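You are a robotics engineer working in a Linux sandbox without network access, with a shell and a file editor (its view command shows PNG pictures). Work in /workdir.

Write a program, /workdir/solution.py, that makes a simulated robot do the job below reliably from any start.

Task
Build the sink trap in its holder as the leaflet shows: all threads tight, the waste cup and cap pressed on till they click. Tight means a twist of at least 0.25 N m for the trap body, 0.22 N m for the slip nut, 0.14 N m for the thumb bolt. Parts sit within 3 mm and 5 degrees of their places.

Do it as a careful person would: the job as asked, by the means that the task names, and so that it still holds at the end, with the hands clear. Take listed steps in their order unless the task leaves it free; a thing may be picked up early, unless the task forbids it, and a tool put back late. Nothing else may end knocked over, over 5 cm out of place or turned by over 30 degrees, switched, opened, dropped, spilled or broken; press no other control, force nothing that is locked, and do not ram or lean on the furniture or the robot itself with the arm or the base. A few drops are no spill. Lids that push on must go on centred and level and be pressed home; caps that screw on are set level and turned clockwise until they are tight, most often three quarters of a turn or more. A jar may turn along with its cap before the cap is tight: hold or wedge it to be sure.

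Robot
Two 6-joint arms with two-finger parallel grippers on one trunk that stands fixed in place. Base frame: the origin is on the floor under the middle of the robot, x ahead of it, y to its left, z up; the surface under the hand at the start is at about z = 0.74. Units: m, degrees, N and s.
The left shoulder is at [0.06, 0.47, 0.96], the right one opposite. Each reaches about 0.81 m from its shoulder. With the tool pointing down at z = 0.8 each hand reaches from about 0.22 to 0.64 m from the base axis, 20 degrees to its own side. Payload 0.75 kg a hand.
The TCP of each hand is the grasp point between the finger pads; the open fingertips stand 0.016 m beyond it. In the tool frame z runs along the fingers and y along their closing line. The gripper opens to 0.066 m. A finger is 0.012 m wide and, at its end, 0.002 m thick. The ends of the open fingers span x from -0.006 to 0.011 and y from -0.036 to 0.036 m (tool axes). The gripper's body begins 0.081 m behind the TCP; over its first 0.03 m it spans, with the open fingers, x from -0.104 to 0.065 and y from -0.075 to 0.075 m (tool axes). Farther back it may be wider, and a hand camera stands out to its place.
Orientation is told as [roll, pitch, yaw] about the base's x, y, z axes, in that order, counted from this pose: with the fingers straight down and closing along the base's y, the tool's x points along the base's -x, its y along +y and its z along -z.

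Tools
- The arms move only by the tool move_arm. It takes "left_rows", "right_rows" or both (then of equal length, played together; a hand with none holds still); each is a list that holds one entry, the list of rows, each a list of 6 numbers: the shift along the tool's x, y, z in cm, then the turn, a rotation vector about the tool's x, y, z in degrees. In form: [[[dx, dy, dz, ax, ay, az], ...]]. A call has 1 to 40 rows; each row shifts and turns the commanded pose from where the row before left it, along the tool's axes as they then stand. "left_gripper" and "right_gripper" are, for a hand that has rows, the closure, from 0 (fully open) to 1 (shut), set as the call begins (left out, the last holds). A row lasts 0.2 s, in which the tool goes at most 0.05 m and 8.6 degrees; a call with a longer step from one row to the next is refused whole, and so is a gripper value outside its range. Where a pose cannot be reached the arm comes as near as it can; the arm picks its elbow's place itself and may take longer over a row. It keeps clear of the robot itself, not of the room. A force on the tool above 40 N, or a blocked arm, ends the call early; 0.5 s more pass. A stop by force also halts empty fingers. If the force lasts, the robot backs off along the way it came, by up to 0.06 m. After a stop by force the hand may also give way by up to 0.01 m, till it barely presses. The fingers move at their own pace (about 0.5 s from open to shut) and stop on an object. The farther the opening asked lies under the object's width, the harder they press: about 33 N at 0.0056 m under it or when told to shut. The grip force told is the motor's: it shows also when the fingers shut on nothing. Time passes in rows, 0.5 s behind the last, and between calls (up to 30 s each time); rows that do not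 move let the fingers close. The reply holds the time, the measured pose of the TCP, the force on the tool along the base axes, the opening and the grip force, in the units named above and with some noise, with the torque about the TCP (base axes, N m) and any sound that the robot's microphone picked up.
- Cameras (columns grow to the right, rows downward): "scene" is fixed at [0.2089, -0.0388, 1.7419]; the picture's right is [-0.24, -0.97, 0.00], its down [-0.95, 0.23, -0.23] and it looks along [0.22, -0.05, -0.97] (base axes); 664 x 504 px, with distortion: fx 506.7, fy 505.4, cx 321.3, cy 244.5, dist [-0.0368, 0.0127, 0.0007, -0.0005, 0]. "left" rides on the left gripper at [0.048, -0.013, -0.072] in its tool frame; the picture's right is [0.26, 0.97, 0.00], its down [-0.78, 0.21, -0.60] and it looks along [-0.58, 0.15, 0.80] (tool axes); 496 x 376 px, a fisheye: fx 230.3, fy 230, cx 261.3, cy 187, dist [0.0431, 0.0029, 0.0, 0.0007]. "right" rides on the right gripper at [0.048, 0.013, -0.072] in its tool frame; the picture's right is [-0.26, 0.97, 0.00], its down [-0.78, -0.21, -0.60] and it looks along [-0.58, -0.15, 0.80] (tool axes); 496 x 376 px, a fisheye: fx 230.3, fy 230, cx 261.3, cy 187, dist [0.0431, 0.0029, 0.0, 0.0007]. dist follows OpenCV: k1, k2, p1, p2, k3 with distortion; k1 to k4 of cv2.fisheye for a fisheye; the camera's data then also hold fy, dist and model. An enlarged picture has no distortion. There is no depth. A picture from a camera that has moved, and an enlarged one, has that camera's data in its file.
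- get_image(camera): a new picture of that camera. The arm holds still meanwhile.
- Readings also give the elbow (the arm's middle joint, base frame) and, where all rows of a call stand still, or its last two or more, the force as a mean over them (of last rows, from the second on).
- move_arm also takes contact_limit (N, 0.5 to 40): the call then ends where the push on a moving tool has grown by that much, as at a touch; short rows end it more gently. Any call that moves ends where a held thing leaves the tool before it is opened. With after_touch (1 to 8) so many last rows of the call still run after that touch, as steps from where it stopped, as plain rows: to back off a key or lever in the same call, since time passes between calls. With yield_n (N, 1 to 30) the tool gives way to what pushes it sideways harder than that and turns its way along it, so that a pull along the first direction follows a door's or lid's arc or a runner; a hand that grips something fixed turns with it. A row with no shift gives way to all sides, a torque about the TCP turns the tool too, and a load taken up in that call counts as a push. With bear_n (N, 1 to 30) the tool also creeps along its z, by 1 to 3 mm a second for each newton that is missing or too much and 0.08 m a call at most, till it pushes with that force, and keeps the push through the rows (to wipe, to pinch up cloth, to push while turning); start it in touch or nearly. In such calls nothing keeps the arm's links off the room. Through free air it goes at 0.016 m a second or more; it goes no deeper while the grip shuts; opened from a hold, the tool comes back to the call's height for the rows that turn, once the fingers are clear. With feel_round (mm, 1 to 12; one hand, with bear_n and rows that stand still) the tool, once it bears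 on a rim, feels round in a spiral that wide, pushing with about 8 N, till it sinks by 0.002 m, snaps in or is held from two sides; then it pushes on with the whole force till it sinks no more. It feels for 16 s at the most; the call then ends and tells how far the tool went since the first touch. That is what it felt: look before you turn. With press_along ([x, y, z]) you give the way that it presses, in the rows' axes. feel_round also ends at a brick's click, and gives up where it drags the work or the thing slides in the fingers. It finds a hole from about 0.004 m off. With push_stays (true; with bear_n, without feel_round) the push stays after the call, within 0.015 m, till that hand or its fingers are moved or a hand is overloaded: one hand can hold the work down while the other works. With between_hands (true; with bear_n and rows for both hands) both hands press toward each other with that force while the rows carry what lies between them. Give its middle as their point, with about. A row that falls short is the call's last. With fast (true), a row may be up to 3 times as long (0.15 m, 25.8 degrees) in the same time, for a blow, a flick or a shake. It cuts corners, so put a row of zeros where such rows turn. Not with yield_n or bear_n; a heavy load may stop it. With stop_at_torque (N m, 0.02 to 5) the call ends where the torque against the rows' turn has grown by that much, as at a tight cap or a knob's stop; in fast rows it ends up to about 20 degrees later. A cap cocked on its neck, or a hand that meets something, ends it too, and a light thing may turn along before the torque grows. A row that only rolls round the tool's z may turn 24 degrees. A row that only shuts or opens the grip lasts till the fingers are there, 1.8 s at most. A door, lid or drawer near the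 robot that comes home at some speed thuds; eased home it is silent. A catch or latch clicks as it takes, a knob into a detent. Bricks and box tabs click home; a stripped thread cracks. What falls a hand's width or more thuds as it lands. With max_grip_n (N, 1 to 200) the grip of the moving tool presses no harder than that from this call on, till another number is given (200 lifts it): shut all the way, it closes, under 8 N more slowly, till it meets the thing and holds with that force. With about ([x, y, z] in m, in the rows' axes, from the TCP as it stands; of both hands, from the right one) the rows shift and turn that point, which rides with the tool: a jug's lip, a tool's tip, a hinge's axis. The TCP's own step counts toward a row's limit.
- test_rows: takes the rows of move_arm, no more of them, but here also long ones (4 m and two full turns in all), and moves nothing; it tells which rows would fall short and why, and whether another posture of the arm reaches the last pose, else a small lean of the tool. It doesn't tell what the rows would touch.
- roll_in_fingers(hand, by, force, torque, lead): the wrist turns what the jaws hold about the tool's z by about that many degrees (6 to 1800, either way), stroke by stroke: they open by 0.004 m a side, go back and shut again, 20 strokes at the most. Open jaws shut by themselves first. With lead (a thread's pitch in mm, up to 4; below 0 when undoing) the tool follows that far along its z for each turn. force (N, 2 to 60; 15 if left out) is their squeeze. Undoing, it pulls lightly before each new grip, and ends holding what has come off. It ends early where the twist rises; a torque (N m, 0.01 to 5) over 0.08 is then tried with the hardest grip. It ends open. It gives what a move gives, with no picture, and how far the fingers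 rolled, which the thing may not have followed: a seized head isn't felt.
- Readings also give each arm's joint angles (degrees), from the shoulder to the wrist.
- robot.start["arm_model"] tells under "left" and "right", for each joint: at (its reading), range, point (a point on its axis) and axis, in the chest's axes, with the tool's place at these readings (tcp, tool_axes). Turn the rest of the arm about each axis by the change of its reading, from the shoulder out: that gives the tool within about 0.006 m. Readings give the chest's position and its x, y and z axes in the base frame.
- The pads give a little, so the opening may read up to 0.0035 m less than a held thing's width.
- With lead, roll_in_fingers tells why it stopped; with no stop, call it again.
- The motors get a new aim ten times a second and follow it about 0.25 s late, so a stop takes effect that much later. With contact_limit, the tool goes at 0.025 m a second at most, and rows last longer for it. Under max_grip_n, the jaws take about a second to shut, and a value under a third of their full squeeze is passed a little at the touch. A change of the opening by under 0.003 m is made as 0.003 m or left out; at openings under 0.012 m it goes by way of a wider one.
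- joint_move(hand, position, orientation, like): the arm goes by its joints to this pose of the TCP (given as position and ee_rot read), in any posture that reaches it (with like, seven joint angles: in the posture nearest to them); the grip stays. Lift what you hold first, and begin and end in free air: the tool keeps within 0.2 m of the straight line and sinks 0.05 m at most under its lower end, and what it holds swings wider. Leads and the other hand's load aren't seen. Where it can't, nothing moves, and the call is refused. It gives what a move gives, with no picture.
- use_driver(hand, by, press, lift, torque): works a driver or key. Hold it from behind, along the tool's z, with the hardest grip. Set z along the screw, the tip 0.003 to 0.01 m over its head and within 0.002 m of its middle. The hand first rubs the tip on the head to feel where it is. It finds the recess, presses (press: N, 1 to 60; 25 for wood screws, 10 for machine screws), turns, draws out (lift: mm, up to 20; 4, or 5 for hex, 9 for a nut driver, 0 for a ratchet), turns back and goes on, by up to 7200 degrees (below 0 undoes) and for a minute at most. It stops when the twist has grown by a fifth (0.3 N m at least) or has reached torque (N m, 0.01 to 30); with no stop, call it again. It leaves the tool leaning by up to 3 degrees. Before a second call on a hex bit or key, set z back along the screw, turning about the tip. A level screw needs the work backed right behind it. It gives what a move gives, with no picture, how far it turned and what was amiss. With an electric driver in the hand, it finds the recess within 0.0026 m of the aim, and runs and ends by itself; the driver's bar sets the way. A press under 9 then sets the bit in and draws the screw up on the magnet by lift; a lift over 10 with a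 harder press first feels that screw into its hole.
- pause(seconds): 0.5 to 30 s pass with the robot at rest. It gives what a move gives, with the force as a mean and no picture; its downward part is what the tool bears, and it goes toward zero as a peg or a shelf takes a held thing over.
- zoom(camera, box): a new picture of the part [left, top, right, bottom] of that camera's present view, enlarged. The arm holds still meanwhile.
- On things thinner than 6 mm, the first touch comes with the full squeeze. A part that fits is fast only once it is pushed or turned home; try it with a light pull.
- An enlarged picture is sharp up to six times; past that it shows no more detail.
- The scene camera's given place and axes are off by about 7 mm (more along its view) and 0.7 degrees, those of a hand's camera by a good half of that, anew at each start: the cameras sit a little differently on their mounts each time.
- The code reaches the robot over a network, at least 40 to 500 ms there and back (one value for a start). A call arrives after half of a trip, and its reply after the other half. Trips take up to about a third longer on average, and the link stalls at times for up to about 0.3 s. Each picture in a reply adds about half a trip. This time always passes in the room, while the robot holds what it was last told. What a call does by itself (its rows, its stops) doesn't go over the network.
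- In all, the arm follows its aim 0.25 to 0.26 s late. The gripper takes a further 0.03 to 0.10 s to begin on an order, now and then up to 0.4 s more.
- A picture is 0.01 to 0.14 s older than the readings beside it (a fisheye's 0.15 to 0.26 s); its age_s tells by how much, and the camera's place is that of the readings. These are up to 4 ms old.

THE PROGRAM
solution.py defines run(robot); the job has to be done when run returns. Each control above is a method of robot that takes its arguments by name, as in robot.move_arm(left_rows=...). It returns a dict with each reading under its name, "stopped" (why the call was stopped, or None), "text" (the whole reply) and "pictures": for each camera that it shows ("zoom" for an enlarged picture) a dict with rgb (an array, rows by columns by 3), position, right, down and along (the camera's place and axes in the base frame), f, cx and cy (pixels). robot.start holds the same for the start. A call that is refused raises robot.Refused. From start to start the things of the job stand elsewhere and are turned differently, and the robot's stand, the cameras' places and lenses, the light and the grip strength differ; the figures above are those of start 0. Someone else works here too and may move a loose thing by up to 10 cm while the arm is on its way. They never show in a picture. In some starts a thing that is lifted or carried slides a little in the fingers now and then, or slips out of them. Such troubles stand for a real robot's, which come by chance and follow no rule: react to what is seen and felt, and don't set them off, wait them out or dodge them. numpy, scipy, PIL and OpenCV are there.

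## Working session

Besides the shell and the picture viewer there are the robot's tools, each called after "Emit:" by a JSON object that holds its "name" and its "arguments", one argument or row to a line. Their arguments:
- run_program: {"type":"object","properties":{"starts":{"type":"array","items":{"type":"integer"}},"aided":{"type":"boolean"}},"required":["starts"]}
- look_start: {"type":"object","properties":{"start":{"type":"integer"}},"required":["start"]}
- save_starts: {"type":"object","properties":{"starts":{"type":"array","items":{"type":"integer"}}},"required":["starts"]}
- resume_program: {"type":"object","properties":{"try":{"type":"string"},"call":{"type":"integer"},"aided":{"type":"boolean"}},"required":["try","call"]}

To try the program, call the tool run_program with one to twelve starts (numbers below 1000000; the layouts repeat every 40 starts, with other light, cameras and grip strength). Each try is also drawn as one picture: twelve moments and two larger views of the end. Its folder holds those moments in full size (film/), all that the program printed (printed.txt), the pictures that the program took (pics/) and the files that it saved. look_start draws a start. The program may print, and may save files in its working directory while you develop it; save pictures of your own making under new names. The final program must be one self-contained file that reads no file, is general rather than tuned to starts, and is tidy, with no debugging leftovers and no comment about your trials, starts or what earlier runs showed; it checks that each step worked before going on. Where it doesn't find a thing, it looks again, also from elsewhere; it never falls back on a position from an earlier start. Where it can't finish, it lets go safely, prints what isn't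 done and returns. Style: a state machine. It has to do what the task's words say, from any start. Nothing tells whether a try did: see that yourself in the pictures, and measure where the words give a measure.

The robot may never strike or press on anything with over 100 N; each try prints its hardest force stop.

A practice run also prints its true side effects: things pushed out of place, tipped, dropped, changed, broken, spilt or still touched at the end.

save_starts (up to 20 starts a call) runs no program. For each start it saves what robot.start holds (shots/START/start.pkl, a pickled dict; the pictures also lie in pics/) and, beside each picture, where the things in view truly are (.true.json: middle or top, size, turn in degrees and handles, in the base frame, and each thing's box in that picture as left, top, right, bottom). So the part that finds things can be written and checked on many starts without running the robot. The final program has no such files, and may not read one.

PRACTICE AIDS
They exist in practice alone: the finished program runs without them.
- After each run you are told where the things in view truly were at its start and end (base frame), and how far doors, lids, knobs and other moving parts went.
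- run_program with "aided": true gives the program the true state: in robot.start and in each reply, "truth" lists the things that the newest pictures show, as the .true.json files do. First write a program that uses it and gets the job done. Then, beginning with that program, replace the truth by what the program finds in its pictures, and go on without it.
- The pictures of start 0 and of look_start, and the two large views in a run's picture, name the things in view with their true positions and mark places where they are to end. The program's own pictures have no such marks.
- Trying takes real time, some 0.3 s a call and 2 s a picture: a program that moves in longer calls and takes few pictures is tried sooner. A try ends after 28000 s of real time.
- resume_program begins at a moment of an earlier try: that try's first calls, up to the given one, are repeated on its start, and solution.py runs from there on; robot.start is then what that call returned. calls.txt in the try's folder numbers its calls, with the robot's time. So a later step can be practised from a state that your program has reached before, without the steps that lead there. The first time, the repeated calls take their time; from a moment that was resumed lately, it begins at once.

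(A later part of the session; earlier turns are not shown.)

```bash
cd /workdir; ls dev runs; wc -l dev/*.py
```

```text
dev:
T004.npy
arm.py
ba.py
k0.py
ops.py
plot.py
t1.py
t10.py
t11.py
t12.py
t13.py
t14.py
t2.py
t3.py
t4.py
t5.py
t6.py
t7.py
t8.py
t9.py
v0.py
v1.py
v2.py
x0.py
x1.py
x10.py
x11.py
x12.py
x13.py
x2.py
x3.py
x4.py
x5.py
x6.py
x7.py
x8.py
x9.py

runs:
003_start0
004_start0
005_start0
006_start0
007_start0
007_start4
007_start8
008_start0
008_start4
009_start0
010_start0
010_start13
010_start4
010_start8
011_start4
012_start4
013_start4
014_start4
015_start4
016_start4
017_start4
018_start4
019_start0
020_start11
020_start4
020_start5
  131 dev/arm.py
   50 dev/ba.py
   64 dev/k0.py
   71 dev/ops.py
   15 dev/plot.py
   29 dev/t1.py
   13 dev/t10.py
   43 dev/t11.py
    7 dev/t12.py
    8 dev/t13.py
   14 dev/t14.py
   38 dev/t2.py
   23 dev/t3.py
   29 dev/t4.py
   12 dev/t5.py
   12 dev/t6.py
    6 dev/t7.py
   20 dev/t8.py
   11 dev/t9.py
   22 dev/v0.py
  120 dev/v1.py
   40 dev/v2.py
   21 dev/x0.py
   21 dev/x1.py
   14 dev/x10.py
   22 dev/x11.py
   15 dev/x12.py
   18 dev/x13.py
   16 dev/x2.py
   16 dev/x3.py
   10 dev/x4.py
   19 dev/x5.py
   21 dev/x6.py
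   25 dev/x7.py
   13 dev/x8.py
   18 dev/x9.py
 1027 total
```

```bash
cd /workdir/dev; cat k0.py v0.py v1.py v2.py
```

```text
import numpy as np, pickle, time
from scipy.spatial.transform import Rotation as Rot
UP=np.array([0,0,1.])
def rv(v): return Rot.from_rotvec(v).as_matrix()
def logr(R): return Rot.from_matrix(R).as_rotvec()
def rx(a): c,s=np.cos(a),np.sin(a); return np.array([[1,0,0],[0,c,-s],[0,s,c]])
def ry(a): c,s=np.cos(a),np.sin(a); return np.array([[c,0,s],[0,1,0],[-s,0,c]])
def rz(a): c,s=np.cos(a),np.sin(a); return np.array([[c,-s,0],[s,c,0],[0,0,1]])
def pose(R,p):
    T=np.eye(4);T[:3,:3]=R;T[:3,3]=p;return T
def inv(T): return pose(T[:3,:3].T,-T[:3,:3].T@T[:3,3])
DOWN=np.diag([-1.,1,-1]); D=np.radians
def hand(p,yaw,pitch,roll=0): return pose(rz(D(yaw))@ry(-D(pitch))@DOWN@rz(D(roll)),p)
SH={'left':np.array([.06,.47,.9601]),'right':np.array([.06,-.47,.9601])}
SG={'left':np.array([-1,1,1,-1,1,-1.]),'right':np.ones(6)}
TOOL=ry(-np.pi/2)@DOWN
def fk(h,q):
    R=rz(q[0])@ry(q[1]); p=SH[h]+R@[.05955,0,.3]
    R=R@ry(q[2]-np.pi/2); p=p+R@[.3,0,0]
    R=R@rx(q[3])@ry(q[4])@rx(q[5]); return pose(R@TOOL,p+R@[.1998,0,0])
def ik(h,T):
    w=T[:3,3]-.1998*T[:3,2]-SH[h]; a=np.arctan2(w[1],w[0]); r=np.hypot(*w[:2]); d=np.linalg.norm(w); L=np.hypot(.05955,.3)
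    if d>L+.3: return None
    b=np.arccos((L*L+d*d-.09)/(2*L*d)); e=np.arccos((d*d-L*L-.09)/(2*L*.3)); o=np.arctan2(.05955,.3)
    q1=np.arctan2(r,w[2])-b-o; q2=e+o
    M=(rz(a)@ry(q1+q2-np.pi/2)).T@T[:3,:3]@TOOL.T
    return np.array([a,q1,q2,np.arctan2(M[1,0],-M[2,0]),np.arccos(np.clip(M[0,0],-1,1)),np.arctan2(M[0,1],M[0,2])])
def lerp(A,B,t): return pose(A[:3,:3]@rv(t*logr(A[:3,:3].T@B[:3,:3])),A[:3,3]+t*(B[:3,3]-A[:3,3]))
class Bot:
    def __init__(s,robot):
        s.r=robot; s.last=robot.start; s.log=[]; s.cmd={h:s.read(h) for h in SH}; s.truth=robot.start.get('truth')
    def read(s,h):
        r=s.last; return pose(Rot.from_euler('xyz',r[h+'_ee_rot'],degrees=True).as_matrix()@DOWN,r[h+'_position'])
    def call(s,name,tag='',**k):
        t=time.time(); r=getattr(s.r,name)(**k)
        if 'left_position' in r: s.last=r
        if 'truth' in r: s.truth=r['truth']
        s.log.append(dict(name=name,tag=tag,k=k,r=r,last={a:b for a,b in s.last.items() if a!='pictures'},cmd={h:c.copy() for h,c in s.cmd.items()},dt=time.time()-t))
        return r
    def play(s,h,Ts,tag='',**k):
        for i in range(0,len(Ts),40):
            rows=[]
            for T in Ts[i:i+40]:
                d=inv(s.cmd[h])@T; rows.append([float(x) for x in np.r_[d[:3,3]*100,np.degrees(logr(d[:3,:3]))]]); s.cmd[h]=T
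            if 'grip' in k: k[h+'_gripper']=k.pop('grip')
            r=s.call('move_arm',tag,**{h+'_rows':[rows]},**k)
            if r['stopped']: s.cmd[h]=s.read(h); break
        return r
    def line(s,h,T,step=.03,ang=7,still=0,**k):
        A=s.cmd[h]; n=int(max(1,np.ceil(np.linalg.norm(T[:3,3]-A[:3,3])/step),np.ceil(np.degrees(np.linalg.norm(logr(A[:3,:3].T@T[:3,:3])))/ang)))
        return s.play(h,[lerp(A,T,(i+1)/n) for i in range(n)]+[T]*still,**k)
    def joint(s,h,T,still=0,**k):
        a,b=ik(h,s.cmd[h]),ik(h,T); n=2
        while 1:
            Ts=[fk(h,a+(b-a)*i/n) for i in range(n+1)]
            if all(np.linalg.norm((inv(A)@B)[:3,3])<.045 and np.linalg.norm(logr((inv(A)@B)[:3,:3]))<D(8) for A,B in zip(Ts,Ts[1:])): break
            n+=1
        return s.play(h,Ts[1:]+[T]*still,**k)
    def zoom(s,cam,box,tag=''): return s.call('zoom',tag,camera=cam,box=[float(x) for x in box])['pictures']['zoom']
    def zoom_at(s,cam,p,half,tag=''):
        c=s.r.start['pictures'][cam]; v=np.array(p)-c['position']; z=v@c['along']; u=c['cx']+c['f']*(v@c['right'])/z; w=c['cy']+c['f']*(v@c['down'])/z
        H,W=c['rgb'].shape[:2]; hv=half*H/W; u=np.clip(u,half,W-half); w=np.clip(w,hv,H-hv)
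        return s.zoom(cam,[u-half,w-hv,u+half,w+hv],tag)
    def save(s): pickle.dump(s.log,open('log.pkl','wb'))
import numpy as np, cv2, pickle
from k0 import *
class View:
    def __init__(s,pic,T=None):
        s.rgb=np.ascontiguousarray(pic['rgb']); s.img=s.rgb.astype(np.float32); s.f=pic['f']; s.c=np.array([pic['cx'],pic['cy']])
        R=np.array([pic['right'],pic['down'],pic['along']]).T; u,_,v=np.linalg.svd(R)
        s.told=pose(u@v,pic['position']); s.T=s.told.copy() if T is None else T; s.size=np.array(s.rgb.shape[1::-1])
    def cam(s,P): return (P-s.T[:3,3])@s.T[:3,:3]
    def px(s,P):
        C=s.cam(P); return s.c+s.f*C[...,:2]/np.maximum(C[...,2:],1e-3)
    def ray(s,uv):
        uv=np.array(uv,float); return np.concatenate([(uv-s.c)/s.f,np.ones(uv.shape[:-1]+(1,))],-1)@s.T[:3,:3].T
    def on(s,uv,z):
        d=s.ray(uv); return s.T[:3,3]+d*((z-s.T[2,3])/d[...,2:])
def ortho(v,c,half,z,res=.0001):
    n=int(2*half/res); g=(np.arange(n)-(n-1)/2)*res
    Y,X=np.meshgrid(-g,-g); P=np.stack([c[0]+X,c[1]+Y,np.full_like(X,z)],-1); uv=v.px(P).astype(np.float32)
    return cv2.remap(v.rgb,uv[...,0],uv[...,1],cv2.INTER_CUBIC)
def loadpic(run,n):
    import json,glob
    from PIL import Image
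    f=glob.glob(f'/workdir/runs/{run}_*/pics/{n:03d}_zoom.png')[0]; d=json.load(open(f[:-3]+'json')); d['rgb']=np.array(Image.open(f).convert('RGB')); return d
import numpy as np, cv2, pickle
from v0 import *
MM=1e-3
def apply(T,P): return P@T[:3,:3].T+T[:3,3]
def shift(x=0,y=0,z=0): return pose(np.eye(3),[x,y,z])
def rounded(x0,x1,y0,y1,r,z,step=2.):
    P,Tn=[],[]
    cs=np.array([(x1-r,y1-r),(x0+r,y1-r),(x0+r,y0+r),(x1-r,y0+r)])
    for k in range(4):
        a=(k+np.array([.17,.5,.83]))*np.pi/2; n=np.c_[np.cos(a),np.sin(a)]
        P.append(cs[k]+r*n); Tn.append(np.c_[-n[:,1],n[:,0]])
        a=(k+1)*np.pi/2; n=np.array([np.cos(a),np.sin(a)]); A,B=cs[k]+r*n,cs[(k+1)%4]+r*n
        m=step if step>=3 else 0
        m=int(m); t=(np.arange(m)+.5)/m; P.append(A+np.outer(t,B-A)); Tn.append(np.tile([-n[1],n[0]],(m,1)))
    P,Tn=np.vstack(P),np.vstack(Tn)
    return np.c_[P,np.full(len(P),z)],np.c_[Tn,np.zeros(len(P))]
def fluted(r,amp,z,n=72):
    a=(np.arange(n)+.5)*2*np.pi/n; w=np.abs((a*12/(2*np.pi))%1-.5)*4-1; dw=np.sign((a*12/(2*np.pi))%1-.5)*4*12/(2*np.pi)
    e,t=np.c_[np.cos(a),np.sin(a),0*a],np.c_[-np.sin(a),np.cos(a),0*a]
    Tn=t*r+e*(amp*dw)[:,None]
    return e*(r+amp*w)[:,None]+[0,0,z],Tn/np.linalg.norm(Tn,axis=1)[:,None]
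def box(x0,x1,y0,y1,z0,z1): return np.c_[np.vstack([np.eye(3),-np.eye(3)]),[x1,y1,z1,-x0,-y0,-z0]]
class Shape:
    def __init__(s,rims=(),flanks=(),lines=(),tubes=(),hulls=(),kids=(),n=64):
        a=(np.arange(n)+.5)*2*np.pi/n; e,t=np.c_[np.cos(a),np.sin(a),0*a],np.c_[-np.sin(a),np.cos(a),0*a]
        L=[(e*r+[0,0,z],t) for r,z in rims]+list(lines)
        s.P=np.vstack([p for p,_ in L]+[np.zeros((0,3))])*MM; s.Tn=np.vstack([t for _,t in L]+[np.zeros((0,3))])
        s.id=np.concatenate([np.full(len(p),i) for i,(p,_) in enumerate(L)]+[np.zeros(0,int)]); s.count=len(L)
        s.flanks=np.array(flanks,float).reshape(-1,3)*MM; s.tubes=np.array(tubes,float).reshape(-1,4)*MM
        s.hulls=[h*[1,1,1,MM] for h in hulls]; s.kids=list(kids); s.fn=[max(3,int(round((f[2]-f[1])/1.5))) for f in flanks]
    def edges(s,eye):
        P,Tn,I=[s.P],[s.Tn],[s.id]; k=s.count; d=np.hypot(eye[0],eye[1])
        for (r,z0,z1),m in zip(s.flanks,s.fn):
            for side in (1,-1):
                a=np.arctan2(eye[1],eye[0])+side*np.arccos(min(1,r/d)); z=z0+(z1-z0)*(np.arange(m)+.5)/m
                P.append(np.c_[np.full(m,r*np.cos(a)),np.full(m,r*np.sin(a)),z]); Tn.append(np.tile([0,0,-side*1.],(m,1))); I.append(np.full(m,k)); k+=1
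        for T,kid in s.kids:
            p,t,i=kid.edges(apply(inv(T),eye)); P.append(apply(T,p)); Tn.append(t@T[:3,:3].T); I.append(i+k); k+=i.max(initial=-1)+1
        return np.vstack(P),np.vstack(Tn),np.concatenate(I)
    def hides(s,P,eye,grow):
        hit=np.zeros(len(P),bool); d=eye-P; d[np.abs(d)<1e-9]=1e-9
        if len(s.tubes):
            ri,ro,z0,z1=s.tubes.T[:,:,None]; ta,tb=(z0-grow-P[:,2])/d[:,2],(z1+grow-P[:,2])/d[:,2]
            t0,t1=np.maximum(np.minimum(ta,tb),0),np.minimum(np.maximum(ta,tb),1)
            A,B,C=(d[:,:2]**2).sum(1),(d[:,:2]*P[:,:2]).sum(1),(P[:,:2]**2).sum(1); f=lambda t:(A*t+2*B)*t+C
            hit|=((t0<t1)&(f(np.clip(-B/A,t0,t1))<(ro+grow)**2)&(np.maximum(f(t0),f(t1))>np.where(ri>0,ri-grow,0)**2)).any(0)
        for h in s.hulls:
            den=d@h[:,:3].T; den[np.abs(den)<1e-12]=1e-12; t=(h[:,3]+grow-P@h[:,:3].T)/den
            hit|=np.maximum(np.where(den<0,t,0).max(1),0)<np.minimum(np.where(den>0,t,1).min(1),1)
        for T,kid in s.kids:
            Ti=inv(T); hit|=kid.hides(apply(Ti,P),apply(Ti,eye),grow)
        return hit
def hidden(P,eye,things,grow=-.2*MM):
    hit=np.zeros(len(P),bool)
    for shape,T in things:
        Ti=inv(T); hit|=shape.hides(apply(Ti,P),apply(Ti,eye),grow)
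    return hit
def normals(v,P,Tn):
    uv=v.px(P); t=v.px(P+1e-4*Tn)-uv; t/=np.linalg.norm(t,axis=1)[:,None]+1e-12
    return uv,np.c_[t[:,1],-t[:,0]]
def visible(v,shape,T,others=(),spacing=3):
    eye=v.T[:3,3]; e=apply(inv(T),eye); P,Tn,I=shape.edges(e); W=apply(T,P); uv=v.px(W)
    k=np.flatnonzero((v.cam(W)[:,2]>.01)&(uv>4).all(1)&(uv<v.size-5).all(1))
    cell=(uv[k]//spacing).astype(int); k=k[np.unique((I[k]*1000+cell[:,0])*1000+cell[:,1],return_index=True)[1]]
    k=k[~shape.hides(P[k],e,-.25*MM)]; k=k[~hidden(W[k],eye,others)]
    return k,P[k],Tn[k],I[k]
def peaks(v,uv,n,reach,K=4):
    s=np.arange(-reach-1,reach+1.01,.5); t=np.c_[-n[:,1],n[:,0]]; prof=0
    for a in (-2,-1,0,1,2):
        q=((uv+a*t)[:,None]+s[None,:,None]*n[:,None]).astype(np.float32); prof=prof+cv2.remap(v.img,q[...,0],q[...,1],cv2.INTER_CUBIC,borderMode=cv2.BORDER_REPLICATE)/5
    g=np.linalg.norm(prof[:,3:]-prof[:,:-3],axis=2)/1.5; s=(s[3:]+s[:-3])/2
    l,m,r=g[:,:-2],g[:,1:-1],g[:,2:]; top=np.where((m>l)&(m>=r),m,0); off=s[1:-1]+.25*(l-r)/np.minimum(l-2*m+r,-1e-6)
    k=np.argsort(-top,1)[:,:K]; return np.take_along_axis(off,k,1),np.take_along_axis(top,k,1)
def draw(v,things,others=(),scale=1):
    im=cv2.resize(v.rgb,None,fx=scale,fy=scale,interpolation=cv2.INTER_CUBIC)
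    for i,(sh,T) in enumerate(things):
        k,P,Tn,I=visible(v,sh,T,list(others)+things[:i]+things[i+1:],4)
        for u in v.px(apply(T,P)): cv2.circle(im,tuple(int(round(x)) for x in ((u+.5)*scale-.5)*16),12,(255,0,255) if i%2 else (0,255,0),-1,cv2.LINE_AA,4)
    return im
from scipy.spatial import ConvexHull
def hull(pts):
    e=np.unique(ConvexHull(np.array(pts,float)).equations.round(5),axis=0); return e*[1,1,1,-1]
def gripper(w):
    w=w/MM/2
    return Shape(hulls=[hull([(x,s*(w+y),z) for x,y,z in [(-1,0,16),(8,0,16),(-1,3,16),(8,3,16),(-24.5,6.5,-48),(31.5,6.5,-48),(-7,13.4,-12),(14.3,13.4,-12),(-14,27,-40),(21,27,-40),(-20,7,-81),(27,7,-81),(-18,26,-81),(25,26,-81)]])+[0,0,0,1] for s in(1,-1)]+[box(-22,24,-75,75,-115,-81)])
G=dict(bx0=-175,bx1=105,by=265,br=14,bt=8,ph=65,pr=5,pz=6,co=30.8,cr=9,cz=28,ci=24.7,cb=22.3,
 gx=-45,gy=125,gz=7,ri=24.5,ro=28.5,rh=4,
 s_f=22,s_fr=4,s_z0=20,s_r=27.9,s_a=.6,s_z1=44,s_n=23.7,s_t=22.65,s_i=21,
 b_r=28.5,b_i=24.5,b_z=54,b_c=26.5,b_zs=56,b_n=19.8,b_t=18.8,b_ni=16.3,o_r=16,o_z=36,o_x=57.5,o_i=13,
 t_r=15.75,t_t=14.6,t_i=12.9,w_i=17.3,w_o=20,w_h=7,n_r=24,n_a=.5,n_i=16.4,n_ia=.3,
 c_s=19.5,c_z0=14,c_r=28.5,c_z1=38,c_l=23.9,c_t=22.25,c_i=20.4,st_r=30.1,st_i=18.4,st_z=14.5,st_b=19.5,k_r=21,k_z=10,h_r=10,h_z=11,h_t=8,h_s=3)
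def models(G):
    g=type('g',(),G); M={}
    sq=lambda h,r,z,n:rounded(-h,h,-h,h,r,z,n)
    M['board']=Shape(lines=[rounded(g.bx0,g.bx1,-g.by,g.by,g.br,0,150),rounded(g.bx0,g.bx1,-g.by,g.by,g.br,-g.bt,150),sq(g.ph,g.pr,g.pz,50),sq(g.co,g.cr,g.cz,20),sq(g.co,g.cr,g.pz,20),sq(g.ci,3,g.cz,16),sq(g.cb,1,g.pz,16)],
        hulls=[box(g.bx0+1,g.bx1-1,-g.by+1,g.by-1,-g.bt,0),box(-g.ph+.5,g.ph-.5,-g.ph+.5,g.ph-.5,0,g.pz),box(g.cb,g.co,-28,28,g.pz,g.cz-2),box(-g.co,-g.cb,-28,28,g.pz,g.cz-2),box(-28,28,g.cb,g.co,g.pz,g.cz-2),box(-28,28,-g.co,-g.cb,g.pz,g.cz-2)])
    M['ring']=Shape(rims=[(g.ri,0),(g.ri,g.rh),(g.ro,0),(g.ro,g.rh)],tubes=[(g.ri,g.ro,0,g.rh)])
    M['sed']=Shape(rims=[(g.s_i,56),(g.s_t,56)],flanks=[(g.s_n,45,54),(g.s_r+g.s_a*.7,21,43)],lines=[sq(g.s_f,g.s_fr,0,12),fluted(g.s_r,g.s_a,g.s_z0),fluted(g.s_r,g.s_a,g.s_z1)],tubes=[(g.s_i,g.s_r-g.s_a,g.s_z0,g.s_z1),(g.s_i,g.s_n,g.s_z1,55),(g.s_i,g.s_t,55,56)],hulls=[box(-g.s_f,g.s_f,-g.s_f+2,g.s_f-2,0,g.s_z0),box(-g.s_f+2,g.s_f-2,-g.s_f,g.s_f,0,g.s_z0)])
    out=Shape(rims=[(g.o_r,g.o_x),(g.o_i,g.o_x)],flanks=[(g.o_r,30,56)],tubes=[(g.o_i,g.o_r,26,g.o_x)],n=40)
    M['body']=Shape(rims=[(g.b_r,0),(g.b_i,0),(g.b_r,g.b_z),(g.b_c,g.b_zs),(g.b_t,68),(g.b_ni,68)],flanks=[(g.b_r,1,53),(g.b_n,57,66)],tubes=[(g.b_i,g.b_r,0,g.b_z),(g.b_ni,g.b_c,52,g.b_zs),(g.b_ni,g.b_n,g.b_zs,67),(g.b_ni,g.b_t,67,68)],kids=[(pose(ry(np.pi/2),[0,0,g.o_z*MM]),out)])
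    M['tube']=Shape(rims=[(g.t_i,0),(g.t_t,0),(g.t_r,1.5),(g.t_r,93.5),(g.t_t,95),(g.t_i,95)],flanks=[(g.t_r,2,93)],tubes=[(g.t_i,g.t_r,1.5,93.5),(g.t_i,g.t_t,0,95)],n=48)
    M['washer']=Shape(rims=[(g.w_i,0),(g.w_i,g.w_h),(g.w_o,0),(g.w_o,g.w_h)],tubes=[(g.w_i,g.w_o,0,g.w_h)])
    M['nut']=Shape(lines=[fluted(g.n_r,g.n_a,0),fluted(g.n_r,g.n_a,20),fluted(g.n_i,g.n_ia,20)],flanks=[(g.n_r+g.n_a*.7,1,19)],tubes=[(20,g.n_r-g.n_a,0,20),(g.n_i+g.n_ia,21,17,20)])
    M['cup']=Shape(rims=[(g.c_s,0),(g.c_r,g.c_z0),(g.c_r,g.c_z1),(g.c_t,41),(g.c_i,41)],flanks=[(g.c_s,1,13),(g.c_r,15,37)],tubes=[(16,g.c_s,0,g.c_z0),(g.c_i,g.c_r,g.c_z0,g.c_z1),(g.c_i,g.c_t,g.c_z1,41),(0,22,15,18)])
    M['strainer']=Shape(rims=[(g.st_r,17),(g.st_i,17),(g.st_r,g.st_z),(g.st_b,0)],flanks=[(g.st_b,1,14)],tubes=[(g.st_i,g.st_r,g.st_z,17),(g.st_i,g.st_b,0,g.st_z),(0,g.st_b,0,2)])
    M['cap']=Shape(rims=[(g.k_r,0),(g.k_r,g.k_z)],flanks=[(g.k_r,1,9)],tubes=[(0,g.k_r,0,g.k_z)])
    M['bolt']=Shape(rims=[(g.h_r,g.h_z),(g.h_r,40),(g.h_t,42),(2,0)],flanks=[(g.h_r,12,39),(g.h_s,2,10)],tubes=[(0,g.h_r,g.h_z,40),(0,g.h_t,40,42),(0,g.h_s,1,g.h_z)],n=32)
    return M
def twist(T,x): return pose(rv(x[:3])@T[:3,:3],T[:3,3]+x[3:])
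def jac(v,W,c):
    C=v.cam(W); z=C[:,2]; R=v.T[:3,:3]
    A=v.f*(R.T[None,:2]-(C[:,:2]/z[:,None])[:,:,None]*R.T[2])/z[:,None,None]
    return np.concatenate([np.cross((W-c)[:,None],A),A],2)
def chamfer(v):
    if not hasattr(v,'dt'):
        b=cv2.GaussianBlur(v.img,(0,0),1.); gx,gy=cv2.Sobel(b,cv2.CV_32F,1,0)/8,cv2.Sobel(b,cv2.CV_32F,0,1)/8
        xx,yy,xy=(gx*gx).sum(2),(gy*gy).sum(2),(gx*gy).sum(2); a=.5*np.arctan2(2*xy,xx-yy); m=np.sqrt(xx+yy)
        e=cv2.Canny((m*np.cos(a)*8).astype(np.int16),(m*np.sin(a)*8).astype(np.int16),20,36,L2gradient=True)>0
        v.dt=np.array([cv2.distanceTransform((~(e&(np.abs(np.cos(a-k*np.pi/8))>.94))).astype(np.uint8),cv2.DIST_L2,3) for k in range(8)])
    return v.dt
from v1 import *
G.update(br=15,bt=7,pr=6,pz=9.8,co=30.5,cr=10,cz=28.1,ci=24.5,cb=22.7,rh=3.8,s_f=21.3,s_z0=22.2,s_r=28,s_a=.5,s_n=24,b_i=25.3,b_z=53.5,b_zs=55.5,b_n=20,b_t=19,b_ni=16.3,o_r=15.3,o_x=57.8,t_r=16,t_t=14.6,w_i=17.2,n_r=24.1,n_i=16.1,n_ia=.25,c_s=19.8,c_z0=15.2,c_t=22.6,c_i=20.5,st_r=30,st_i=18.3,st_z=15,st_b=19,k_z=11.2,h_r=9.6,h_z=12,h_s=2.9)
M=models(G); rng=np.random.default_rng(0)
def outline(v,things,others,spacing):
    W,Tn=[],[]
    for i,(sh,T) in enumerate(things):
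        k,P,t,I=visible(v,sh,T,list(others)+things[:i]+things[i+1:],spacing); W.append(apply(T,P)); Tn.append(t@T[:3,:3].T)
    W,Tn=np.vstack(W),np.vstack(Tn); return (W,)+normals(v,W,Tn)
def coarse(vs,things,others,c,cov,rounds=7):
    F=shift(*c); loc=[(sh,inv(F)@T) for sh,T in things]; Lc=np.linalg.cholesky(cov+1e-14*np.eye(6)); z=np.zeros(6); spread=1.
    for it in range(rounds):
        Z=rng.normal(size=(1500,6)).astype(np.float32)*spread; Z[0]=0; sc=0
        for v in vs:
            dt=chamfer(v); W,uv,nn=outline(v,[(sh,F@T) for sh,T in loc],others,12)
            if len(W)<3: continue
            J=(jac(v,W,F[:3,3])@Lc).astype(np.float32); b=np.round(np.arctan2(nn[:,1],nn[:,0])/np.pi*8).astype(int)%8
            tau=max(2.5,.5*spread*np.median(np.linalg.norm(J,axis=2))); q=(uv[:,:,None].astype(np.float32)+.5+J@Z.T).astype(np.int32)
            d=dt[b[:,None],np.clip(q[:,1],0,v.size[1]-1),np.clip(q[:,0],0,v.size[0]-1)]; sc=sc+np.maximum(0,1-d/tau).sum(0)
        step=Z[np.argsort(-(sc-.5*((z+Z)**2).sum(1)))[:10]].mean(0); z+=step; F=twist(F,Lc@step); spread*=.65
    return F
def fine(vs,things,others,c,cov,F=None,sched=((5,2),(3,1),(3,.6))):
    F0=shift(*c); F=F0 if F is None else F; loc=[(sh,inv(F0)@T) for sh,T in things]; P=np.linalg.inv(cov+1e-14*np.eye(6))
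    for reach,s in sched:
        rows=[]
        for v in vs:
            W,uv,nn=outline(v,[(sh,F@T) for sh,T in loc],others,4)
            if len(W): rows.append((np.einsum('nk,nkj->nj',nn,jac(v,W,F[:3,3])),)+peaks(v,uv,nn,reach))
        J,off,st=[np.vstack(a) for a in zip(*rows)]; x=np.zeros(6); acc=np.r_[logr(F[:3,:3]),F[:3,3]-c]
        for it in range(6):
            r=off-(J@x)[:,None]; w=np.maximum(st-1,0)/(st+4)*np.exp(-r*r/2/s/s); w=w/(w.sum(1)+.1)[:,None]; ww=w.sum(1)
            H=(J*ww[:,None]).T@J/s**2/6; x=np.linalg.solve(H+P,J.T@(w*off).sum(1)/s**2/6-P@acc)
        F=twist(F,x)
    return F,H,ww.mean(),len(ww)
def locate(vs,things,others,cov,rounds=7):
    c=vs[0].T[:3,3].copy(); F=coarse(vs,things,others,c,cov,rounds); F,H,q,n=fine(vs,things,others,c,cov,F)
    T=shift(*c)@inv(F)@vs[0].T
    for v in vs: v.T=T
    return H,q,n
NAMES={'sediment cup':'sed','sealing ring':'ring','dip tube':'tube','red washer':'washer','waste strainer':'strainer','trap body':'body','slip nut':'nut','waste cup':'cup','thumb bolt':'bolt','waste cap':'cap'}
def readpose(r,h): return pose(Rot.from_euler('xyz',r[h+'_ee_rot'],degrees=True).as_matrix()@DOWN,r[h+'_position'])
```

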